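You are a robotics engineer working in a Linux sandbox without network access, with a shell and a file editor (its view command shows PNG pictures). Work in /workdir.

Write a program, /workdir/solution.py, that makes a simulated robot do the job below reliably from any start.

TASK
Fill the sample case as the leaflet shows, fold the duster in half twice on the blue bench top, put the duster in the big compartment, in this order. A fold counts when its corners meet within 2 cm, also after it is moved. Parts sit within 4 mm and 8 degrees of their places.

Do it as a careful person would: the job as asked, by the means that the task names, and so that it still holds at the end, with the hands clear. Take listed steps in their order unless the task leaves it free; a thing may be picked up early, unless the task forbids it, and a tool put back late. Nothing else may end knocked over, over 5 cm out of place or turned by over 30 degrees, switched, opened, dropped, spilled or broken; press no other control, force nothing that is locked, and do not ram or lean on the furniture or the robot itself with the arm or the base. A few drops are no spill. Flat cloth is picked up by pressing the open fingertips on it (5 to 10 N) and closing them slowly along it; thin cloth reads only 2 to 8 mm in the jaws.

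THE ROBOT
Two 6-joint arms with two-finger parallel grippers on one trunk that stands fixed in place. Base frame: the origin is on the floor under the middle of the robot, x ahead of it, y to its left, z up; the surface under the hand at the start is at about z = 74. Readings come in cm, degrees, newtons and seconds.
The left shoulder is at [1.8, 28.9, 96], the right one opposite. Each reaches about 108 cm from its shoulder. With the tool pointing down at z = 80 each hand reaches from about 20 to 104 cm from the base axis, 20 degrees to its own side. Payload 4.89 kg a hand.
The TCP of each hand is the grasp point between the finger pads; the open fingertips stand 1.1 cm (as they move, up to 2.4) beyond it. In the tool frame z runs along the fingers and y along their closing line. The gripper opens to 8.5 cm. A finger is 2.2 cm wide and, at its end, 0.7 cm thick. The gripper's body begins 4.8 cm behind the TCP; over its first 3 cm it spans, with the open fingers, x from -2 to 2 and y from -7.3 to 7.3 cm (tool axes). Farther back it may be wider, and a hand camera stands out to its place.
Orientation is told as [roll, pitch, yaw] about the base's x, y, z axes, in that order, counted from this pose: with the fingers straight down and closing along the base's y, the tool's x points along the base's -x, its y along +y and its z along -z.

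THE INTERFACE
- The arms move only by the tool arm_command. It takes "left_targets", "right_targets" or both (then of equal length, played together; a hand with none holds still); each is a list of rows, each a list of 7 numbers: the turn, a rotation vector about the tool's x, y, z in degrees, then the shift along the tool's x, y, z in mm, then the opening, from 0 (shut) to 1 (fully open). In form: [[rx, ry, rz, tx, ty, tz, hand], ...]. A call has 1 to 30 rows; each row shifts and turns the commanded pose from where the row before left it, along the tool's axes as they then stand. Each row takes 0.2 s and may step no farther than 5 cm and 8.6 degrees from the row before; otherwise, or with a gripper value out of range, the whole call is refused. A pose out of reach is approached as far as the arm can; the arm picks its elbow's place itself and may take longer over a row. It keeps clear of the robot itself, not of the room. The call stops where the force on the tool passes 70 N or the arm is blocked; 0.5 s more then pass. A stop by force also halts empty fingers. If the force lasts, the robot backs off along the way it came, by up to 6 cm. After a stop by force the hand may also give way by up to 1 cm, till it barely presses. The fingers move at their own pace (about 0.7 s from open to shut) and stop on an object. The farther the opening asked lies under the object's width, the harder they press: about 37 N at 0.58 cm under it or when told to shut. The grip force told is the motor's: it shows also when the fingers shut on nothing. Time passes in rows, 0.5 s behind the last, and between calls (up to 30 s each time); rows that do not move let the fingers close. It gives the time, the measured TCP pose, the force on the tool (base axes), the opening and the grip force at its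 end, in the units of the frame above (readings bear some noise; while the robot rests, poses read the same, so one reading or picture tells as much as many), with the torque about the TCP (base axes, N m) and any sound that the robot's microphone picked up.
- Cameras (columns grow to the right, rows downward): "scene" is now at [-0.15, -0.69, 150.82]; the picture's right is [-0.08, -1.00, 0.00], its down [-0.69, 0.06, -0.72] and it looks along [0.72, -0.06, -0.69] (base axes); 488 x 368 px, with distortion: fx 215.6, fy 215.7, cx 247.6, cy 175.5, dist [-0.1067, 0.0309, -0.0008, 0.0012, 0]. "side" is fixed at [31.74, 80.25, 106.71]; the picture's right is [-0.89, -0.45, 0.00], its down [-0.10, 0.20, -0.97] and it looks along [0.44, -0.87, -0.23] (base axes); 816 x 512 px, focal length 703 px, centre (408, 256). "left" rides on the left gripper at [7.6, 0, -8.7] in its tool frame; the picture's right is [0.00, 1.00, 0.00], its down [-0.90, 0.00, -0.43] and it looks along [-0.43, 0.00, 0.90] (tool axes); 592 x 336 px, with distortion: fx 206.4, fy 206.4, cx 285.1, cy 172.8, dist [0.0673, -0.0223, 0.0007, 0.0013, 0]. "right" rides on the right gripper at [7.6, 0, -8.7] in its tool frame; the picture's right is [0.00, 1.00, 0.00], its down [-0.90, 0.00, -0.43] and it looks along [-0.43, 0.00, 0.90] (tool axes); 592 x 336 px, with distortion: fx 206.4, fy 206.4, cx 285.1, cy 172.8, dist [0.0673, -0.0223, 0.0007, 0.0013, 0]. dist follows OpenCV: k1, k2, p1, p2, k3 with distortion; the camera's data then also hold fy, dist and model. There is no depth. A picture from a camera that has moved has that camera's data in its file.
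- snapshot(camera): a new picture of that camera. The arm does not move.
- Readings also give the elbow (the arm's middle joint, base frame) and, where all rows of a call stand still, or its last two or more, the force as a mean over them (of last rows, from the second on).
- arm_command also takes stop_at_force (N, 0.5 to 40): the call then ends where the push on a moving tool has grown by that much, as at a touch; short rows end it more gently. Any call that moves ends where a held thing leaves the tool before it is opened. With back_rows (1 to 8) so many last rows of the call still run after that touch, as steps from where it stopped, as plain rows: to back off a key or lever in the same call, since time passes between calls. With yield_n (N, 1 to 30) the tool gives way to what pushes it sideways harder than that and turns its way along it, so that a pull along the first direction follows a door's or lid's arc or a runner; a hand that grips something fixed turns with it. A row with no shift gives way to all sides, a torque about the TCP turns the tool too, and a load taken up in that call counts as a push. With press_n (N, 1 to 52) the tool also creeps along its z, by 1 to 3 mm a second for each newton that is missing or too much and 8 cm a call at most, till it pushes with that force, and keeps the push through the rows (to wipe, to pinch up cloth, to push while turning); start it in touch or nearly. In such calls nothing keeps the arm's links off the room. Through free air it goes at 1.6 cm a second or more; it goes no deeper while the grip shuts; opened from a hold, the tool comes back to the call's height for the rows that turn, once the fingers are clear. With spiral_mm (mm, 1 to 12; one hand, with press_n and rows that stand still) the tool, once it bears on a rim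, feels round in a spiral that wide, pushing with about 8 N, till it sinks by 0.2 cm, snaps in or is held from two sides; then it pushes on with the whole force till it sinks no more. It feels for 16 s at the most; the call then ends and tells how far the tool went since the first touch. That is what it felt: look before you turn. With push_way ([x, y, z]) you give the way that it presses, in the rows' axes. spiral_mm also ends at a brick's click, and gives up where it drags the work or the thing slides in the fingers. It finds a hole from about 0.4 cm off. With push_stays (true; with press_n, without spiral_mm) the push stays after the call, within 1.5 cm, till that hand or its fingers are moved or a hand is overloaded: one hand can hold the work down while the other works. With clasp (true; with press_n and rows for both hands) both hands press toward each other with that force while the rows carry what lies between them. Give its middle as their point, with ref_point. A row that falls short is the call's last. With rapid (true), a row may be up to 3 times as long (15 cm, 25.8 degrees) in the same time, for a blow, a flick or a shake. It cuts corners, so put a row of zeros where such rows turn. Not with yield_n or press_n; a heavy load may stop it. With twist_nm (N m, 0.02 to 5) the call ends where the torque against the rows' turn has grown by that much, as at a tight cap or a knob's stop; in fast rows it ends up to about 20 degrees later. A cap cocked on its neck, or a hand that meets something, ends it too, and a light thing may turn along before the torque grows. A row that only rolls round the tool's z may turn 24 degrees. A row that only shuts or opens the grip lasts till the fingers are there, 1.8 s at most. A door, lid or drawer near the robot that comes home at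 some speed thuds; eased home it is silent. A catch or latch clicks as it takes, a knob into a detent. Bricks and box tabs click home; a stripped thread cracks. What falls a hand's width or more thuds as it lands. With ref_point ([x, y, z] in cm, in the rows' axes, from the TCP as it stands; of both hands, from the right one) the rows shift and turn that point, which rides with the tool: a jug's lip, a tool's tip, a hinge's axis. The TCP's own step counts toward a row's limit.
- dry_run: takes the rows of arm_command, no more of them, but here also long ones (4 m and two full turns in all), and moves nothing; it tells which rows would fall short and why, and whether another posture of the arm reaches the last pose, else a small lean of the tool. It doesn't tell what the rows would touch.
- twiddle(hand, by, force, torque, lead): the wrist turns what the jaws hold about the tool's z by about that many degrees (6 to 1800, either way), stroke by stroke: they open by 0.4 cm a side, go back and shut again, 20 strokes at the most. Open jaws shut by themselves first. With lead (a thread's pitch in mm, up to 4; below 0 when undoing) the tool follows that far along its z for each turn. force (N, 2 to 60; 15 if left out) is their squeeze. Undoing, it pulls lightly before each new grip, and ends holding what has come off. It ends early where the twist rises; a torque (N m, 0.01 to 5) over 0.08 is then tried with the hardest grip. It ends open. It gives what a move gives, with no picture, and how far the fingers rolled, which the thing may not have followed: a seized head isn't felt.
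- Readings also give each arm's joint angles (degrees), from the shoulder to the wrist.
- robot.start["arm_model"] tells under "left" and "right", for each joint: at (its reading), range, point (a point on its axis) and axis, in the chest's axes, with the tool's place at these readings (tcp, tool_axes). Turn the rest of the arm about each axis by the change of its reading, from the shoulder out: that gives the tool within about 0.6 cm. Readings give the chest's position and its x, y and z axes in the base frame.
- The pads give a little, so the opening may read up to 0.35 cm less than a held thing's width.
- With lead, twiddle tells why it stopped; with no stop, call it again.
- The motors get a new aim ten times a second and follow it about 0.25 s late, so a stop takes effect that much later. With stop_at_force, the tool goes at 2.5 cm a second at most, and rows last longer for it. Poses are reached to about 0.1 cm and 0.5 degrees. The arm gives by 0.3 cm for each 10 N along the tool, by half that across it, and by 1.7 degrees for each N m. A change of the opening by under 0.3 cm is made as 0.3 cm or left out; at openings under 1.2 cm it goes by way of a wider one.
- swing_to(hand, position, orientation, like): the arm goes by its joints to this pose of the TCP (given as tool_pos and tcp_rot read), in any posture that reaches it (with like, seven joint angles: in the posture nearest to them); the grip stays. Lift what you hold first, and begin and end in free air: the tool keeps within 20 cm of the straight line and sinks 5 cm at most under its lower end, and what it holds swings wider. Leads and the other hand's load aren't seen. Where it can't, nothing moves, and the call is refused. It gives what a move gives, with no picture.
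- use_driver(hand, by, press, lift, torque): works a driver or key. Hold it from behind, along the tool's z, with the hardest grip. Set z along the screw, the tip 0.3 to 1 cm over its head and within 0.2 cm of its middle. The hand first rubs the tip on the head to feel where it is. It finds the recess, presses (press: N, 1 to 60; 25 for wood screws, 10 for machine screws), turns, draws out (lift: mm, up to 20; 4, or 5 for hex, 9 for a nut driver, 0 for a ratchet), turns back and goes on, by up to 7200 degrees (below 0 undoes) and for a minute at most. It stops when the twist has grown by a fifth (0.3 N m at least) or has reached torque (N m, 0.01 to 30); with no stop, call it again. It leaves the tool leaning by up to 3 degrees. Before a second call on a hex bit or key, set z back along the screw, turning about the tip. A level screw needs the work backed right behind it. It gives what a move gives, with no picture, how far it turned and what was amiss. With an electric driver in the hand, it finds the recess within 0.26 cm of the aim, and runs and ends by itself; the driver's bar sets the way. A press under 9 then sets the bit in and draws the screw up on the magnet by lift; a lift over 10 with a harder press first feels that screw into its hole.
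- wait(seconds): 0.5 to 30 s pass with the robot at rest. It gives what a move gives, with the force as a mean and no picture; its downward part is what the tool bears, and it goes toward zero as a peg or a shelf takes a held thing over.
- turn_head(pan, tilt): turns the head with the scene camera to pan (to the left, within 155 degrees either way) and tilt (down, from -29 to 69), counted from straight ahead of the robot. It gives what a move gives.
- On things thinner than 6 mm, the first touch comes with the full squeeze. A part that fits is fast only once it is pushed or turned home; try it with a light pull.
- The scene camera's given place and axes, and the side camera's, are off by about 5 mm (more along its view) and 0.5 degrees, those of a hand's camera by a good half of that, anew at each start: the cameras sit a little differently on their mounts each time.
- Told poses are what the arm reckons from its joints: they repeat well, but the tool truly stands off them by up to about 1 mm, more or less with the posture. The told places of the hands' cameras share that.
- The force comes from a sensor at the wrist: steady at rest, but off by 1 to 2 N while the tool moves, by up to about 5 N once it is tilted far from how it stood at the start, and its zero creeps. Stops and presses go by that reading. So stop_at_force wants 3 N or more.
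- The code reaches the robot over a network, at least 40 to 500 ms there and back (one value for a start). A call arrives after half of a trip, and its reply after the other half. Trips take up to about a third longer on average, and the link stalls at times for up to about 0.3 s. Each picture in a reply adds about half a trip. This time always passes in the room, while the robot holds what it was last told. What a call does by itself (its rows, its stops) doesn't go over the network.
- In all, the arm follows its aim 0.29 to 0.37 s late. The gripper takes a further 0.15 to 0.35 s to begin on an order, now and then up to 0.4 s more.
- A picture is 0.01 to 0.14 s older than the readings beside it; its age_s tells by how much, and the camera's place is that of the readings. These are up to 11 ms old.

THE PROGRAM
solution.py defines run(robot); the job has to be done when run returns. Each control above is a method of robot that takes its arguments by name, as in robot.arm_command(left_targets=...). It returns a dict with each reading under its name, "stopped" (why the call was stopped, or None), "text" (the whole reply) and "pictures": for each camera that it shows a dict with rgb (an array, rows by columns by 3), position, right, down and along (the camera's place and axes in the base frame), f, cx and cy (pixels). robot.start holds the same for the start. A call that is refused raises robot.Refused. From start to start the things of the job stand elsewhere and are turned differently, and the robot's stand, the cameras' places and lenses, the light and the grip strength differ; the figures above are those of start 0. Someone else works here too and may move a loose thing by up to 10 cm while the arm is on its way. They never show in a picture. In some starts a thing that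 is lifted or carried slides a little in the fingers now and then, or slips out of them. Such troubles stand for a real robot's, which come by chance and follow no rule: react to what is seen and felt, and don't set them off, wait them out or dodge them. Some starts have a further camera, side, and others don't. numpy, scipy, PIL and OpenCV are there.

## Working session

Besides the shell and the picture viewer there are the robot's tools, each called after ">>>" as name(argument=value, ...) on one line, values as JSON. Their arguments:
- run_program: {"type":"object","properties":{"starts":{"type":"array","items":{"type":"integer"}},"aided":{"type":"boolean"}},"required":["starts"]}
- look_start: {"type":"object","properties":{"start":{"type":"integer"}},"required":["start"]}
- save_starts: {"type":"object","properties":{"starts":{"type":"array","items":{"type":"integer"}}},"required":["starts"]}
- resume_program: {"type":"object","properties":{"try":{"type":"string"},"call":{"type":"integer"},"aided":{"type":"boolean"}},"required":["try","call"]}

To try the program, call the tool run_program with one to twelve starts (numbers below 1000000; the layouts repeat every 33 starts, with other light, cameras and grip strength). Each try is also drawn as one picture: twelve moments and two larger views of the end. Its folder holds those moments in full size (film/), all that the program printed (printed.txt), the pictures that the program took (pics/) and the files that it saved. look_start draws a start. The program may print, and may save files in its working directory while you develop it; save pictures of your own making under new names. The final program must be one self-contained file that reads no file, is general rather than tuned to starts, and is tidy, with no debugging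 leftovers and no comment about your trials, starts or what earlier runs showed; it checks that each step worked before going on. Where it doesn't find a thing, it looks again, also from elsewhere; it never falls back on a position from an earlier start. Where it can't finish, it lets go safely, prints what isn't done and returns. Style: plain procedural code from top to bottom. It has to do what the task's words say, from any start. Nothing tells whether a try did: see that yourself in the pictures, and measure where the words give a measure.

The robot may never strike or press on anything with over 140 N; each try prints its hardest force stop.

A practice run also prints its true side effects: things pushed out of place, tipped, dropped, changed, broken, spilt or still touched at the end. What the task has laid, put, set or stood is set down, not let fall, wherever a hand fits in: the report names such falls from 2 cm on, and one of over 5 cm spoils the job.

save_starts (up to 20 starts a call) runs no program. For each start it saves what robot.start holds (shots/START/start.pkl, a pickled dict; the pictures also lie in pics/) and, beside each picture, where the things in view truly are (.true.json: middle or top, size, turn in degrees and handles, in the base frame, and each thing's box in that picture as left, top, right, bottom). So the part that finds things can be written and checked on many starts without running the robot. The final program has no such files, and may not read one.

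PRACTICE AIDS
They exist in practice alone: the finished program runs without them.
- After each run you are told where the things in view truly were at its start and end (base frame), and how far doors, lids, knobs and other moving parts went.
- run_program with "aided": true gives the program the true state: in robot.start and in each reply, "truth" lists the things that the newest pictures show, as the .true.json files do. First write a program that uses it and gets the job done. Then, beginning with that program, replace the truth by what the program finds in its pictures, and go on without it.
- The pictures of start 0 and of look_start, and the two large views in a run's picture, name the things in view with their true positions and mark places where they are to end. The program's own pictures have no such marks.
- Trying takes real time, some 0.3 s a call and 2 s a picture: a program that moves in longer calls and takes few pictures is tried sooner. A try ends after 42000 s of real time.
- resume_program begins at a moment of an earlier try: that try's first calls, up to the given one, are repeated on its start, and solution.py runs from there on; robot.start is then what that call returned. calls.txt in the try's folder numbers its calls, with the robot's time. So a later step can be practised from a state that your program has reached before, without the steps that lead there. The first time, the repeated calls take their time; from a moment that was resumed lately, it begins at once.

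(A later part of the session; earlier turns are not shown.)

```bash
cd /workdir && cat dev/const.py dev/core.py
```

```text
import cv2
import numpy as np
from scipy.spatial.transform import Rotation

# Lengths are in cm and angles in degrees, all in the base frame.
HANDS = ('left', 'right')
SIDE = {'left': 1.0, 'right': -1.0}
OTHER = {'left': 'right', 'right': 'left'}
DOWN = np.diag([-1.0, 1.0, -1.0])
JAWS = 8.5
CAMERA = np.array([7.6, 0.0, -8.7])
# The x and z of the upper front edge of the robot's trunk.
TRUNK = np.array([15.4, 80.0])

# The heights of the bench top, of the pockets' floor and of the foam.
BENCH, FLOOR, FOAM = 74.0, 74.5, 75.3
# The heights of a held part's underside on its way and over its pocket.
CARRY, HOVER = 78.5, 77.4
# The parts in the leaflet's order: their width, length and height, and the middle of their pockets in the case's frame.
STICKS = ('red', 'orange', 'yellow', 'green', 'blue', 'purple', 'pink', 'white')
PARTS = STICKS + ('battery pack', 'remote')
SIZE = {**{name: (1.2, 8.0, 1.5) for name in STICKS}, 'battery pack': (3.0, 5.0, 2.2), 'remote': (3.4, 8.0, 1.7)}
PLACE = {**{name: (3.272 * (k - 3.5), 10.4) for k, name in enumerate(STICKS)},
         'battery pack': (9.93, -10.35), 'remote': (9.93, -1.12), 'duster': (-4.0, -6.0)}
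PLAY = 0.15
DOME = 0.25
ON_ITS_SIDE = 1.32
DIP = 9.0
# Half sizes of the case, of its big compartment and of the battery's label.
CASE = np.array([14.5, 16.5])
COMPARTMENT = np.array([9.78, 9.8])
LABEL = np.array([1.75, 1.15])
# The duster's side, the spacing of its outline's points, how much of it a pinch gathers, and how far it overhangs to be taken.
DUSTER = 30.0
STRIDE = 0.2
CELL = 0.12
BITE = 3.6
OVERHANG = 2.4
MARGIN = 2.3
# Each thing's colour in full light, in a picture that is balanced on the bench top.
COLOUR = {'red': (262, 69, 62), 'orange': (290, 170, 66), 'yellow': (284, 264, 82), 'green': (74, 220, 110),
          'blue': (69, 152, 275), 'purple': (183, 102, 252), 'pink': (292, 194, 254), 'white': (283, 285, 287),
          'bench': (100, 147, 200)}

state = {}


# ---------------------------------------------------------------- geometry

def unit(v):
    v = np.asarray(v, float)
    return v / max(np.linalg.norm(v), 1e-9)


def heading(degrees):
    return np.array([np.cos(np.radians(degrees)), np.sin(np.radians(degrees))])


def bearing(v):
    return float(np.degrees(np.arctan2(v[1], v[0])))


def across(v):
    return np.array([-v[1], v[0]])


def wrap(angle, period=360.0):
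    return (angle + period / 2) % period - period / 2


def pose(xy, z, yaw=0.0, lean=(0.0, 0.0)):
    """A tool pose: x, y, z, yaw, and the degrees by which the fingers lean toward +x and +y."""
    return np.array([xy[0], xy[1], z, yaw, lean[0], lean[1]], float)


def axes(q):
    lean = Rotation.from_rotvec([q[5], -q[4], 0.0], degrees=True)
    return (lean * Rotation.from_euler('z', q[3], degrees=True)).as_matrix() @ DOWN


def pose_of(position, R):
    lean = unit(R[:2, 2]) * np.degrees(np.arccos(np.clip(-R[2, 2], -1, 1)))
    upright = axes(pose((0, 0), 0, 0, lean)) @ DOWN
    return pose(position, position[2], bearing(-(upright.T @ R)[:, 0]), lean)


def shoulder(hand):
    return np.array([6.0, 42.0 * SIDE[hand], 96.0])


def posture(hand, q):
    """The arm's span from shoulder to wrist, the bearing of its plane, its last three joint angles, and the wrist's place."""
    R = axes(q)
    wrist = q[:3] - 24.2 * R[:, 2] - shoulder(hand)
    offset = -13.4 * SIDE[hand]
    plane = bearing(wrist) - np.degrees(np.arcsin(np.clip(offset / np.hypot(*wrist[:2]), -1, 1)))
    normal = np.append(across(heading(plane)), 0.0)
    link = unit(np.cross(R[:, 2], normal))
    reach = wrist - 10.0 * link - offset * normal
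    span = np.linalg.norm(reach)
    forearm = np.arccos(reach[2] / span) + np.arccos(np.clip((span ** 2 + 39.2 ** 2 - 42.5 ** 2) / (78.4 * span), -1, 1))
    pitch = np.degrees(forearm + np.arctan2(link[2], link[:2] @ heading(plane)))
    bend = np.degrees(np.arccos(np.clip(R[:, 2] @ normal, -1, 1)))
    roll = np.degrees(np.arctan2(R[:, 1] @ link, -R[:, 0] @ link))
    return span, plane, pitch, bend, roll, shoulder(hand) + reach


def reachable(hand, q, most=80.6):
    span, _, pitch, bend, roll, wrist = posture(hand, q)
    from_trunk = np.linalg.norm(np.maximum(wrist[[0, 2]] - TRUNK, 0))
    return 19.0 < span < most and 0.0 < pitch < 268.0 and 20.0 < bend < 160.0 and abs(roll) < 160.0 and from_trunk > 7.8


def unwound(hand, q):
    """The same pose with its yaw counted so that the wrist gets there without meeting its stop."""
    q = q.copy()
    _, plane, _, _, roll, _ = posture(hand, q)
    q[3] = plane - roll + wrap(q[3] - plane + roll)
    return q


# ---------------------------------------------------------------- moving

def call(name, **arguments):
    reply = getattr(state['robot'], name)(**arguments)
    state['now'] = {**state['now'], **reply}
    return reply


def where(hand):
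    R = Rotation.from_euler('xyz', state['now'][hand + '_tcp_rot'], degrees=True).as_matrix() @ DOWN
    return unwound(hand, pose_of(state['now'][hand + '_tool_pos'], R))


def gap(hand):
    return state['now'][hand + '_finger_gap']


def row(a, b, opening):
    Ra = axes(a)
    turn = Rotation.from_matrix(Ra.T @ axes(b)).as_rotvec(degrees=True)
    return [float(v) for v in (*turn, *(Ra.T @ (b[:3] - a[:3]) * 10), np.clip(opening / JAWS, 0, 1))]


def move(paths, opening=None, step=4.8, **options):
    """Takes each hand of paths through its list of poses, the hands in step. Returns why it stopped, if it did."""
    if opening is not None:
        state['opening'].update({hand: opening for hand in paths})
    last = {hand: where(hand) for hand in paths}
    rows = {hand: [] for hand in paths}
    for goals in zip(*paths.values()):
        goals = {hand: unwound(hand, q) for hand, q in zip(paths, goals)}
        count = 1
        for hand, q in goals.items():
            way = np.linspace(last[hand], q, 5)
            turn = 4 * max(np.linalg.norm(row(a, b, 0)[:3]) for a, b in zip(way, way[1:]))
            count = max(count, int(np.ceil(max(np.linalg.norm(q[:3] - last[hand][:3]) / step, turn / 8.1))))
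        for hand, q in goals.items():
            way = np.linspace(last[hand], q, count + 1)
            rows[hand] += [row(a, b, state['opening'][hand]) for a, b in zip(way, way[1:])]
        last = goals
    for first in range(0, len(next(iter(rows.values()))), 30):
        reply = call('arm_command', **{hand + '_targets': rows[hand][first:first + 30] for hand in rows}, **options)
        if reply['stopped']:
            return reply['stopped']
    return None


def go(hand, *path, **options):
    return move({hand: path}, **options)


def jaws(hands, *openings, **options):
    """Works the fingers through these openings while the hands stay."""
    for hand in hands:
        state['opening'][hand] = openings[-1]
    rows = [[0.0] * 6 + [float(np.clip(o / JAWS, 0, 1))] for o in openings]
    return call('arm_command', **{hand + '_targets': rows for hand in hands}, **options)['stopped']


def shifted(q, dx=0.0, dy=0.0, dz=0.0):
    return q + [dx, dy, dz, 0, 0, 0]


def drawn_back(q, distance):
    return shifted(q, *(-distance * axes(q)[:, 2]))


def at_height(q, z):
    return pose(q, z, q[3], q[4:])


def leaning(hand, xy, z, yaw, least=0.0):
    """The pose at this place that leans outward just as far as the arm's reach asks."""
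    outward = unit(np.asarray(xy[:2]) - shoulder(hand)[:2])
    for lean in np.arange(least, 56.0, 2.5):
        q = pose(xy, z, yaw, outward * lean)
        if reachable(hand, q):
            break
    return q


def finger_length(opening):
    """How far the fingertips stand beyond the TCP."""
    return np.sqrt(5.715 ** 2 - (opening / 2 - 0.6) ** 2) - 3.285


def tips_at(xy, z, yaw, opening, pitch=0.0, roll=0.0):
    """The pose with the fingertips' middle over xy and their lowest corner at z."""
    q = pose(xy, z, yaw, heading(yaw) * pitch + heading(yaw + 90) * roll)
    R = axes(q)
    q[:3] -= finger_length(opening) * R[:, 2]
    q[2] += 1.1 * abs(R[2, 0]) + (opening / 2 + 0.7) * abs(R[2, 1])
    return q


def viewing(hand, target, yaw, distance, aside=0.0, least=0):
    """A pose from which the hand's camera sees the target clear of the fingers, or None."""
    for pitch in range(least, 46, 5):
        q = pose(target, target[2], yaw, heading(yaw) * pitch)
        q[:3] -= axes(q) @ (CAMERA + distance * unit([-0.18, 0, 1]) + [0, aside, 0])
        if reachable(hand, q) and q[2] > 82 and (q[:3] + axes(q) @ CAMERA)[0] < 100:
            return q
    return None


def travel(hand, *path, **options):
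    """Takes an empty hand along a path, first up and clear of the things on the bench."""
    q = where(hand)
    return go(hand, *([at_height(q, 85)] if q[2] < 84 else []), *path, **options)


def park(hand):
    rest = pose((52, 57 * SIDE[hand]), 100)
    if np.linalg.norm(where(hand)[:3] - rest[:3]) > 1:
        travel(hand, at_height(where(hand), max(where(hand)[2], 90)), rest)


# ---------------------------------------------------------------- seeing

def project(picture, points):
    """Pixels of points in a picture; far outside it for points that the camera does not face."""
    rel = np.asarray(points, float) - picture['position']
    depth = rel @ picture['along']
    x, y = (rel @ picture[k] / np.maximum(depth, 1e-3) for k in ('right', 'down'))
    r2 = x * x + y * y
    k1, k2, p1, p2, k3 = picture.get('dist', (0, 0, 0, 0, 0))
    radial = 1 + r2 * (k1 + r2 * (k2 + r2 * k3))
    u = (x * radial + 2 * p1 * x * y + p2 * (r2 + 2 * x * x)) * picture['f'] + picture['cx']
    v = (y * radial + 2 * p2 * x * y + p1 * (r2 + 2 * y * y)) * picture.get('fy', picture['f']) + picture['cy']
    return np.where(((depth > 0.5) & (r2 < 3.2))[..., None], np.stack([u, v], -1), -1e4)


def unproject(picture, pixels, z):
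    """Where the rays through these pixels meet the level z."""
    K = np.array([[picture['f'], 0, picture['cx']], [0, picture.get('fy', picture['f']), picture['cy']], [0, 0, 1.0]])
    flat = cv2.undistortPointsIter(np.asarray(pixels, float).reshape(-1, 1, 2), K,
                                   np.asarray(picture.get('dist', np.zeros(5)), float), None, None,
                                   (cv2.TERM_CRITERIA_COUNT, 20, 0)).reshape(-1, 2)
    rays = flat[:, :1] * picture['right'] + flat[:, 1:] * picture['down'] + picture['along']
    return (picture['position'] + rays * ((z - picture['position'][2]) / np.minimum(rays[:, 2:], -1e-3)))[:, :2]


def plan_view(picture, image, origin, size, cell, z):
    """An image from this picture's camera, redrawn on the level z: x runs down the rows, y along the columns."""
    x, y = np.meshgrid(*(origin[k] + cell * np.arange(int(size[k] / cell)) for k in (0, 1)), indexing='ij')
    uv = project(picture, np.stack([x, y, np.full_like(x, z)], -1)).astype(np.float32)
    return cv2.remap(image, uv[..., 0], uv[..., 1], cv2.INTER_LINEAR, borderValue=0)
```

```bash
cd /workdir && cat dev/clsee.py
```

```text
# ---------------------------------------------------------------- seeing the duster
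# A corner is a dict: its tip, the directions of its two edges, how far each runs straight, and its angle.

def bench_front(picture, y, near=60.0, doubt=10.0):
    """The x of the bench top's front edge."""
    blue = np.median(plan_view(picture, picture['colours'][..., 2], (near - doubt, y - 15), (2 * doubt, 30), 0.05, BENCH), 1)
    return near - doubt + 0.05 * (4 + np.argmax(blue[8:] - blue[:-8]))


def yellow_map(picture):
    """How yellow the bench and what is seen in front of it are, as a plan view, and that view's origin."""
    origin, (red, green, blue) = np.array([40.0, picture['position'][1] - 60]), cv2.split(picture['colours'])
    yellow = plan_view(picture, np.min([red, green, 2 * green - red + 40], 0) - blue, origin, (75, 120), CELL, BENCH + 0.2)
    return cv2.GaussianBlur(yellow, (0, 0), 1), origin


def cloth_outline(picture, ground=0):
    """The duster's outline as it would lie on the bench, as points STRIDE apart with the cloth on their left, or None."""
    yellow, origin = yellow_map(picture)
    contours = cv2.findContours(np.uint8(yellow - ground > 30), cv2.RETR_EXTERNAL, cv2.CHAIN_APPROX_NONE)[0]
    outlines = [origin + CELL * contour[:, 0, ::-1] for contour in contours if cv2.contourArea(contour) * CELL ** 2 > 50]
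    outlines = [points for points in outlines if state['front'] - 8 < points[:, 0].mean() < 108]
    if not outlines:
        return None
    points = max(outlines, key=lambda points: cv2.contourArea(np.float32(points)))
    points = points[::int(np.sign(cv2.contourArea(np.float32(points), True)))]
    points = np.mean([np.roll(points, k, 0) for k in (-1, 0, 1)], 0)
    run = np.cumsum(np.linalg.norm(points - np.roll(points, 1, 0), axis=1))
    return np.stack([np.interp(np.arange(run[0], run[-1], STRIDE), run, points[:, k]) for k in (0, 1)], 1)


def straight_run(points):
    """The line that these points begin with: a point on it, its direction, and how long they keep to it."""
    count = 8
    while count < len(points) and abs((points[3:count] - points[3]) @ across(unit(points[count] - points[3]))).max() < 0.45:
        count += 1
    first = points[3:min(count, 28)]
    return first.mean(0), unit(first[len(first) // 2:].mean(0) - first[:len(first) // 2].mean(0)), count * STRIDE


def cloth_corners(outline):
    ahead, behind = (np.roll(outline, k, 0) - outline for k in (-10, 10))
    angles = np.degrees(np.arctan2(ahead[:, 0] * behind[:, 1] - ahead[:, 1] * behind[:, 0], (ahead * behind).sum(1))) % 360
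    corners = []
    for k in np.flatnonzero((angles < 135) & (angles <= np.min([np.roll(angles, k) for k in range(-6, 7)], 0))):
        around = np.roll(outline, -k, 0)
        (a, u, m), (b, v, n) = straight_run(around[:200]), straight_run(around[:-200:-1])
        tip = a + u * ((b - a) @ across(v)) / (u @ across(v) + 1e-9)
        tip = outline[k] + unit(tip - outline[k]) * min(np.linalg.norm(tip - outline[k]), 0.5)
        corners.append({'index': k, 'tip': tip, 'edges': (u, v), 'runs': (m, n), 'angle': (bearing(v) - bearing(u)) % 360,
                        'inward': bearing(u + v)})
    return corners


def squareness(corner):
    """How much a corner of the outline looks like one of the duster's own corners lying flat, up to 1."""
    return min(min(corner['runs']) / 6, 1) - max(abs(corner['angle'] - 90) - 8, 0) / 45


def tail_of(outline, direction=180):
    """The corner that sticks out farthest along this bearing, or None."""
    corners = [] if outline is None else cloth_corners(outline)
    return max(corners, key=lambda corner: corner['tip'] @ heading(direction) + 2 * squareness(corner), default=None)


def nearest_corner(outline, xy, radius):
    corners = [] if outline is None else [c for c in cloth_corners(outline) if np.linalg.norm(c['tip'] - xy) < radius]
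    return max(corners, key=lambda corner: squareness(corner) - np.linalg.norm(corner['tip'] - xy) / 5, default=None)


def edge_between(left, right):
    """The edge between two corners: the frame in its middle, with x pointing into the cloth, and its length."""
    chord = left['tip'] - right['tip']
    return np.array([*(right['tip'] + chord / 2), wrap(bearing(chord) - 90)]), np.linalg.norm(chord)


def near_edge(outline):
    """The whole side of the duster that lies straight and faces the robot best, or None."""
    corners = [corner for corner in cloth_corners(outline) if squareness(corner) > 0.2]
    edges = []
    for left in corners:
        for right in corners:
            frame, length = edge_between(left, right)
            between = np.roll(outline, -left['index'], 0)[:(right['index'] - left['index']) % len(outline) + 1]
            if -4 < length - DUSTER < 2 and abs(frame[2]) < 45 and abs(within(frame, between)[:, 0]).max() < 2.5:
                edges.append((frame, length))
    return min(edges, key=lambda edge: abs(wrap(edge[0][2])), default=None)


def boxed(outline):
    """The outline's bounding rectangle: its frame, with x along its length, its sides, and the share that is cloth."""
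    middle, sides, angle = cv2.minAreaRect(np.float32(outline))
    frame = np.array([*middle, angle + 90 * (sides[1] > sides[0])])
    return frame, np.sort(sides)[::-1], cv2.contourArea(np.float32(outline)) / np.prod(sides)


def box_end(outline, folds):
    """The near end of the folded duster, as an edge."""
    frame, sides, _ = boxed(outline)
    if folds == 2 and abs(wrap(frame[2], 180)) > 45:
        frame, sides = frame + (0, 0, 90), sides[::-1]
    frame[2] = wrap(frame[2], 180)
    return np.array([*placed(frame, (-sides[0] / 2, 0)), frame[2]]), sides[1]


def fold_measures(outline):
    """The folded duster's width along the bench's edge, and its depth near each of its two sides."""
    frame = boxed(outline)[0]
    frame[2] = wrap(frame[2], 90)
    depth, side = within(frame, outline).T
    return np.ptp(side), *(np.ptp(depth[abs(side - end) < 2.5]) for end in (side.max(), side.min()))
```

```bash
cd /workdir && cat dev/cloth.py
```

```text
# ---------------------------------------------------------------- holding the duster
# The duster is worked beside the case. It is taken by its faces where it overhangs the bench's front edge.
# A swing is the angle by which the fingers point down, a slant that by which they point toward the other hand.
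# A grip is the fingertips' x and y in a frame that rides with the cloth, the slant, and the camera's side (1 is outward).

def lane(hand, out):
    """The y that lies this far out from the case on this hand's side."""
    return SIDE[hand] * ((placed(state['case'], rectangle(CASE))[:, 1] * SIDE[hand]).max() + out)


def behind_edge(back, y):
    return np.array([state['front'] + back, y, 0.0])


def measure_bench():
    """Picks the side of the case that both hands reach better, finds the bench's front edge, and trues the head's camera."""
    outer = 'left' if lane('left', 0) < -lane('right', 4) else 'right'
    y = lane(outer, 15)
    park(OTHER[outer])
    travel(outer, viewing(outer, np.array([62, y, BENCH]), 0, 36))
    state.update(outer=outer, front=bench_front(look(outer), y))
    park(outer)
    picture = look('scene')
    case, _, share = fit_case([picture], state['case'], empty_pockets(), 0.01)
    shift = [state['front'] - bench_front(picture, y, state['front'], 2.5), (state['case'][1] - case[1]) * (share > 0.4), 0]
    log('head', np.array(shift), share, state['case'] - case)
    state['error']['scene'][:3] += [np.dot(picture[k], shift) for k in ('right', 'down', 'along')]
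    state['floor'] = cv2.dilate(np.maximum(yellow_map(look('scene'))[0], 0), np.ones((5, 41)))
    state['floor'][int((state['front'] - 41) / CELL):] = 0


def overhang_at(y):
    """How far the duster seems to overhang the bench here, as the head's camera sees it."""
    yellow, origin = yellow_map(look('scene'))
    columns = abs(origin[1] + CELL * np.arange(yellow.shape[1]) - y) < 20
    rows = (yellow - state['floor'] > 30)[:, columns].sum(1) > 4
    return state['front'] - origin[0] - CELL * rows.argmax() if rows.any() else None


def cloth_view(hand, xy, distance, pitch=0):
    """The duster's outline as the hand's camera sees it, looking at this place. None if it sees none."""
    park(OTHER[hand])
    views = [viewing(hand, raised(xy[:2], BENCH), 0, distance, -SIDE[hand] * aside, pitch) for aside in (0, 8, 16, 24)]
    q = min((q for q in views if q is not None), key=lambda q: max(q[4], 5), default=None)
    if q is None:
        return None
    travel(hand, q, opening=JAWS)
    outline = cloth_outline(look(hand))
    rep('look', hand)
    return outline


def fingertips(hand):
    q = where(hand)
    return q[:3] + finger_length(gap(hand)) * axes(q)[:, 2]


def holds(hands):
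    return all(0.04 < gap(hand) < 2.0 for hand in hands)


def clamp(hand, tip, swing, slant, camera, turn=0.0, openings=(0.0,)):
    """The pose for holding cloth by its faces with the lower fingertip here, as near these angles as the arm reaches."""
    level = axes(pose((0, 0), 0, -90 * SIDE[hand] * camera, (90, 0)))
    changes = [(change, more) for change in range(-36, 25, 3) for more in range(0, 46, 5) if swing + change > 25]
    for change, more in sorted(changes, key=lambda option: abs(option[0]) + 3 * option[1]) + [(0, 0)]:
        swung = Rotation.from_euler('zyz', [-SIDE[hand] * (slant + more), swing + change, turn], degrees=True).as_matrix()
        poses = [pose_of(tip + swung @ (-finger_length(opening), 0, opening / 2), swung @ level) for opening in openings]
        if all(reachable(hand, q, 80.0) for q in poses):
            break
    return poses[0]


def gather(sides, first, last, **options):
    """Takes the jaws slowly from one opening to the other, while the finger on the given side of each tool's y stays."""
    openings = [first, *np.linspace(first, last, 9), last]
    lagging = np.array([first, first, *openings[:-1]])
    steps = list(zip(-5 * np.diff(lagging), -10 * np.diff(finger_length(lagging)), np.array(openings) / JAWS))
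    state['opening'].update({hand: last for hand in sides})
    call('arm_command', **{hand + '_targets': [[0, 0, 0, 0, float(side * y), float(z), float(opening)] for y, z, opening in steps]
                           for hand, side in sides.items()}, **options)


def lower_fingers(hands):
    return {hand: -np.sign(axes(where(hand))[2, 1]) for hand in hands}


def pinch(hand, outline):
    """Presses the open fingers down at the cloth's rim, if it can some way along from a corner, and shuts them along it."""
    corners = cloth_corners(outline)
    sides = [(corner['index'] + way * int(9 / STRIDE)) % len(outline) for corner in corners
             for way, run in zip((1, -1), corner['runs']) if squareness(corner) > 0.7 and run > 12]
    rims = {*sides, *cv2.convexHull(np.float32(outline), returnPoints=False).ravel(), *range(0, len(outline), 15)}
    merit = {k: min([5.0] + [np.linalg.norm(outline[k] - corner['tip']) for corner in corners]) + (k in sides) + np.random.rand()
             for k in rims if outline[k, 0] > state['front'] + 3 and (abs(within(state['case'], outline[k])) > CASE + 3).any()}
    for k in sorted(merit, key=merit.get, reverse=True):
        inward = across(unit(outline[(k + 8) % len(outline)] - outline[k - 8]))
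        if cv2.pointPolygonTest(np.float32(outline), tuple(np.float32(outline[k] - 3 * inward)), True) > -2.5:
            continue
        for pitch in (0, 10, -10, 20, -20):
            q = tips_at(outline[k] + inward * BITE / 2, BENCH, wrap(bearing(inward) - 90, 180), BITE, pitch)
            if workable(hand, q) and workable(hand, shifted(q, *(inward * BITE / 2))):
                park(OTHER[hand])
                travel(hand, shifted(q, dz=9), shifted(q, dz=0.6), opening=BITE)
                gather({hand: np.sign(axes(q)[:2, 1] @ inward)}, BITE, 0.0, press_n=7, push_way=[float(-v) for v in axes(q)[2]])
                go(hand, shifted(where(hand), dz=5), step=3.0)
                rep('pinched', hand); log('   side', k in sides)
                if 0.13 < gap(hand) < 2.0:
                    return True
                release([hand])
                return False
    return False


def slide(hand, start, goal):
    """Presses the open fingertips lightly on the cloth and slides it from one frame to the other."""
    q = shifted(tips_at(start, BENCH, wrap(start[2], 360), 8.0), dz=0.9)
    change = np.array([*(goal - start)[:2], 0, wrap(goal[2] - start[2]), 0, 0])
    travel(hand, shifted(q, dz=5), q, opening=8.0)
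    shares = np.linspace(0, 1, int(max(np.linalg.norm(change[:2]) / 1.2, abs(change[3]) / 5)) + 2)
    go(hand, *[q] * 7, *(q + share * change for share in shares), press_n=4)
    rep('slid', hand)
    go(hand, shifted(where(hand), dz=5))


def take_edge(grasps, overhang):
    """Scoops up what overhangs the bench and shuts the jaws on it. Each hand's grasp is its y, slant and camera's side."""
    paths = {}
    for hand, (y, slant, camera) in grasps.items():
        path = [clamp(hand, np.array([state['front'] + x, y, BENCH + z]), 30, slant, camera, 0, (6.5, 6.5 * (z < 0)))
                for x, z in ((-overhang - 2.2, 0.5 - overhang), (-0.5, -min(overhang + 0.3, 4)), (-0.25, 0.2))]
        path = [shifted(q, -1.1 * abs(axes(q)[0, 0])) for q in path]
        paths[hand] = [shifted(path[0], dz=9), *path]
    for part, step in ((slice(2), 4.8), (slice(2, 4), 1.5)):
        if (move({hand: path[part] for hand, path in paths.items()}, 6.5, step)
                or any(np.linalg.norm(where(hand)[:3] - path[part][-1][:3]) > 0.8 for hand, path in paths.items())):
            rep('scoop failed', *grasps)
            return False
    rep('scooped', *grasps)
    gather(lower_fingers(grasps), 6.5, 0.0)
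    rep('taken', *grasps)
    return holds(grasps)


def held_pose(hand, grip, frame, height, swing):
    return clamp(hand, raised(placed(frame, grip[:2]), BENCH + height), swing, *grip[2:], frame[2])


def bring(grips, *steps, step=3.5, **options):
    """Takes the held cloth through these steps, each a frame, a height and a swing. Returns whether it is still held."""
    stopped = move({hand: [held_pose(hand, grip, *given) for given in steps] for hand, grip in grips.items()}, step=step, **options)
    rep('brought', *grips)
    return not stopped and holds(grips)


def hang(grips, y, length):
    """Lifts the held cloth till it hangs free in front of the bench."""
    tips = np.mean([fingertips(hand) for hand in grips], 0)
    move({hand: [shifted(where(hand), dz=3)] for hand in grips})
    return bring(grips, (behind_edge((tips[0] - state['front']) / 2, (tips[1] + y) / 2), length * 0.8, 80),
                 (behind_edge(-6, y), length + 2, 90), step=4.5)


def drape(grips, y, length, way, wanted=3.4):
    """Draws the hanging cloth back over the bench's edge, at first this way, till it seems to overhang as far as wanted."""
    def comfortable(hand, back):
        q = held_pose(hand, grips[hand], behind_edge(back, y), 5, 90)
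        return reachable(hand, q) and axes(q)[0, 2] < 0.6 and axes(q)[2, 2] < -0.55 and q[0] < 92

    most = next((back for back in range(34, 10, -1) if all(comfortable(hand, back) for hand in grips)), 10)
    log('   most', most)
    steps = [(behind_edge(-7, y), 14, 90)]
    for _ in range(10):
        if not bring(grips, *steps, (behind_edge(min(way, most), y), 6 + max(way - most, 0) / 0.7, 90), step=3.5):
            return False
        overhang = overhang_at(y)
        if overhang is None:
            return False
        excess = overhang - wanted
        rep('head'); log('   excess', way, excess)
        if abs(excess) < 0.9:
            return True
        if excess > 0:
            steps, way = [], way + max(0.75 * excess, 1.0, 1.35 * excess - 2.2)
        elif way > 3 and hang(grips, y, length):
            steps, way = [(behind_edge(-7, y), 14, 90)], max(way + excess - 1.5, 3)
        else:
            break
    return False


def release(hands):
    """Lowers the hands near to the bench and lets the cloth go."""
    if max(fingertips(hand)[2] for hand in hands) > BENCH + 4.5:
        move({hand: [shifted(where(hand), dz=BENCH + 3.5 - fingertips(hand)[2])] for hand in hands}, step=3.0)
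    jaws(hands, 4.5)
    move({hand: [drawn_back(where(hand), 8)] for hand in hands})
    rep('released', *hands)


def put_down():
    """Lays whatever the hands hold on the bench beside the case, and clears the hands."""
    hands = [hand for hand in HANDS if state['opening'][hand] == 0 and holds([hand])]
    for hand in HANDS:
        if hand not in hands:
            if where(hand)[2] < 82 and where(hand)[0] < state['front'] + 2:
                go(hand, shifted(where(hand), dx=-6), opening=4.5)
            park(hand)
            state['opening'][hand] = JAWS
    if hands:
        y = np.mean([fingertips(hand)[1] for hand in hands])
        half = np.ptp([fingertips(hand)[1] for hand in hands]) / 2
        grips = {hand: (0, SIDE[hand] * half, 20, -np.sign(SIDE[hand] * where(hand)[3])) for hand in hands}
        y = lane('left' if y > state['case'][1] else 'right', 19 if half else 14)
        bring(grips, (behind_edge(2, y), 28 if half else 38, 90), (behind_edge(14, y), 24, 90), (behind_edge(17, y), 6, 90))
        release(hands)
        for hand in hands:
            park(hand)


# ---------------------------------------------------------------- spreading the duster

def find_duster():
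    """The duster's outline, or None if it is not to be seen."""
    for hand, back, out in [(hand, back, out) for back, out in ((14, 16), (30, 0), (8, 35)) for hand in (state['side'], OTHER[state['side']])]:
        outline = cloth_view(hand, behind_edge(back, lane(hand, out)), 42)
        if outline is not None:
            state['side'] = 'left' if outline[:, 1].mean() > state['case'][1] else 'right'
            return outline
    return None


def take_tail(hand):
    """Takes the corner that overhangs the bench farthest. Returns how deep it lies in the jaws, or None."""
    tail = tail_of(cloth_outline(look('scene'), state['floor']))
    rep('head')
    if tail is None:
        return None
    depth, inward = state['front'] - tail['tip'][0] - 0.5, np.clip(wrap(tail['inward']), -30, 30)
    log('   tail', tail['tip'], 'angle', round(tail['angle']), 'inward', round(wrap(tail['inward'])), np.array(tail['runs']), 'depth', depth)
    grasp = (tail['tip'][1] + 0.7 * depth * np.tan(np.radians(inward)), 10 if hand == state['outer'] else 28, 1)
    return depth if depth > 1.5 and take_edge({hand: grasp}, depth + 0.5) else None


def spread(outline):
    """Gets hold of two neighbouring corners, each the lowest point of the hanging duster, and lays it out by them."""
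    first, second, outer = state['side'], OTHER[state['side']], state['outer']
    if not pinch(first, outline):
        return False
    camera, y = -np.sign(SIDE[first] * where(first)[3]), lane(outer, 14)
    grips = {first: (0, 0, 0 if first == outer else 30, camera)}
    state['side'] = outer
    depths = [take_tail(second) if hang({first: (0, 0, 0, camera)}, y, 38) and drape(grips, y, 38, 12) else None]
    if None in depths:
        return False

    half, y = np.clip(np.linalg.norm(fingertips(first) - fingertips(second)) / 2, 7, 14.5), lane(outer, 19)
    grips = {first: (0, SIDE[first] * half, 25, camera), second: (0, SIDE[second] * half, 40, 1)}
    log('   half', half)
    if not (hang(grips, y, 29) and drape(grips, y, 29, 12)):
        return False
    release([first])
    depths.append(take_tail(first))
    if None in depths:
        return False

    half = DUSTER / 2 - sum(depths) / np.sqrt(8) - 1.0
    grips = {hand: (0, SIDE[hand] * half, 40, 1) for hand in HANDS}
    if not (hang(grips, y, 29) and drape(grips, y, 29, 23, 0.2)) or fingertips(outer)[0] < state['front'] + 12:
        return False
    release(HANDS)
    return True


# ---------------------------------------------------------------- folding and stowing the duster

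def offer_edge(folds, y, overhang):
    """Slides the cloth till the edge by which it is to be taken overhangs the bench. Returns the y of its ends, or None."""
    hand, pushed = state['outer'], False
    for _ in range(7):
        outline = cloth_view(hand, behind_edge(5, y), 38)
        edge = None if outline is None else box_end(outline, folds) if folds else near_edge(outline)
        log('   edge', *(edge or [None]))
        if edge is None:
            return None
        frame, length = edge
        seen = np.array([state['front'] - outline[abs(outline[:, 1] - aside) < 1.1, 0].min()
                         for aside in placed(frame, [(0, length / 2 - MARGIN), (0, MARGIN - length / 2)])[:, 1]])
        log('   overhangs', seen)
        if pushed and abs(frame[2]) < 8 and (abs(seen - overhang + 0.25) < 0.75).all():
            crossings = outline[abs(outline[:, 0] - state['front'] - 0.5) < 0.5, 1]
            return {'left': crossings.max(), 'right': crossings.min()}
        if abs(frame[2]) > 15:
            inside, goal, pushed = DUSTER / (4 if folds == 2 else 2), behind_edge(2, lane(hand, 19) if abs(frame[2]) > 40 else y), False
        elif seen.max() > 1.3:
            inside, goal, pushed = 8.0, behind_edge(2, y), False
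        else:
            frame[[0, 2]] = state['front'] - seen.mean(), bearing((length - 2 * MARGIN, seen[0] - seen[1])) if not folds else frame[2]
            inside, goal, pushed = 5.0, behind_edge(-overhang, y), True
        slide(hand, np.array([*placed(frame, (inside, 0)), frame[2]]), goal + (inside, 0, 0))
    return None


def take_near_edge(folds, y):
    """Takes the cloth by both ends of its near edge. Returns the grips and how deep it lies in the jaws, or None."""
    overhang = OVERHANG + 0.4 * folds
    ends = offer_edge(folds, y, overhang)
    if ends is None or not take_edge({hand: (ends[hand] - MARGIN * SIDE[hand], 20, 1) for hand in HANDS}, overhang):
        return None
    return {hand: (0, SIDE[hand] * ((ends['left'] - ends['right']) / 2 - MARGIN), 20, 1) for hand in HANDS}, overhang - 0.6


def let_lie(turn, rise):
    """Opens the jaws a little and draws the lower fingers out sideways from under the cloth's corners."""
    gather(lower_fingers(HANDS), 0.0, 3.0)
    rep('opened', *HANDS)
    move({hand: [shifted(where(hand), *(heading(turn + 90) * SIDE[hand] * (MARGIN + 2.3)), rise)] for hand in HANDS}, step=0.8)
    rep('released', *HANDS)


def along(frame, *steps):
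    """Steps for the held cloth, each given as a distance along the frame's x, a height and a swing."""
    return [(np.array([*placed(frame, (x, 0)), frame[2]]), height, swing) for x, height, swing in steps]


def fold(folds):
    """Hangs the cloth by its near edge, lays the other half on the bench and brings the held edge over onto it."""
    y = lane(state['outer'], 12 if folds else 19)
    hold = take_near_edge(folds, y)
    if hold is None:
        return False
    grips, inset = hold
    half = grips['left'][1] + MARGIN
    for _ in range(2):
        if not (hang(grips, y, DUSTER - inset) and bring(grips, *along(behind_edge(0, y), (-7, 17, 90), (24, 11, 90)), step=3.0)
                and bring(grips, *along(behind_edge(0, y), (19, 11, 88), (14, 10.5, 80), (11.5, 9.5, 72)), step=2.0)):
            return False
        below = [nearest_corner(cloth_outline(look(hand)), placed(behind_edge(2.5, y), (0, SIDE[hand] * half)), 6) for hand in HANDS]
        rep('below')
        log('   below', *[c and (np.round(c['tip'], 1).tolist(), round(c['angle']), round(squareness(c), 2)) for c in below])
        if all(corner is not None and abs(corner['angle'] - 90) < 25 for corner in below) and abs(edge_between(*below)[1] - 2 * half) < 2.5:
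            frame = edge_between(*below)[0]
            log('   insets', np.array([placed(frame, grip[:2])[0] - state['front'] - 24 + DUSTER - 6.3 for grip in grips.values()]), inset)
            if not bring(grips, *along(frame, (inset + 3.5, 5.0, 55), (inset + 1, 2.5, 45), (inset, 1.2 + 0.3 * folds, 42)), step=1.2):
                return False
            let_lie(frame[2], 0.5)
            return True
    return False


def stow():
    """Takes the folded duster by its loose edges and lays it in the big compartment, the far side first."""
    y = lane(state['outer'], 12)
    hold = take_near_edge(2, y)
    if hold is None:
        return False
    grips, inset = hold
    reach, turn = DUSTER / 2 - 0.5 - inset, wrap(state['case'][2], 90)
    far = np.array([*(placed(state['case'], PLACE['duster']) + heading(turn) * DUSTER / 4), turn])
    log('   stow', placed(state['case'], PLACE['duster']), turn)
    if not (bring(grips, *along(behind_edge(0, y), (1, 8, 45), (5, reach + 6, 70)), *along(far, (-4, reach + 6, 70)))
            and bring(grips, *along(far, (-4, reach + 1, 70), (-0.7 * reach, 0.7 * reach + 1, 55), (0.8 - reach, 4.5, 48), (-reach, 2.0, 45)),
                      step=1.5)):
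        return False
    let_lie(turn, 2.0)
    return True
```

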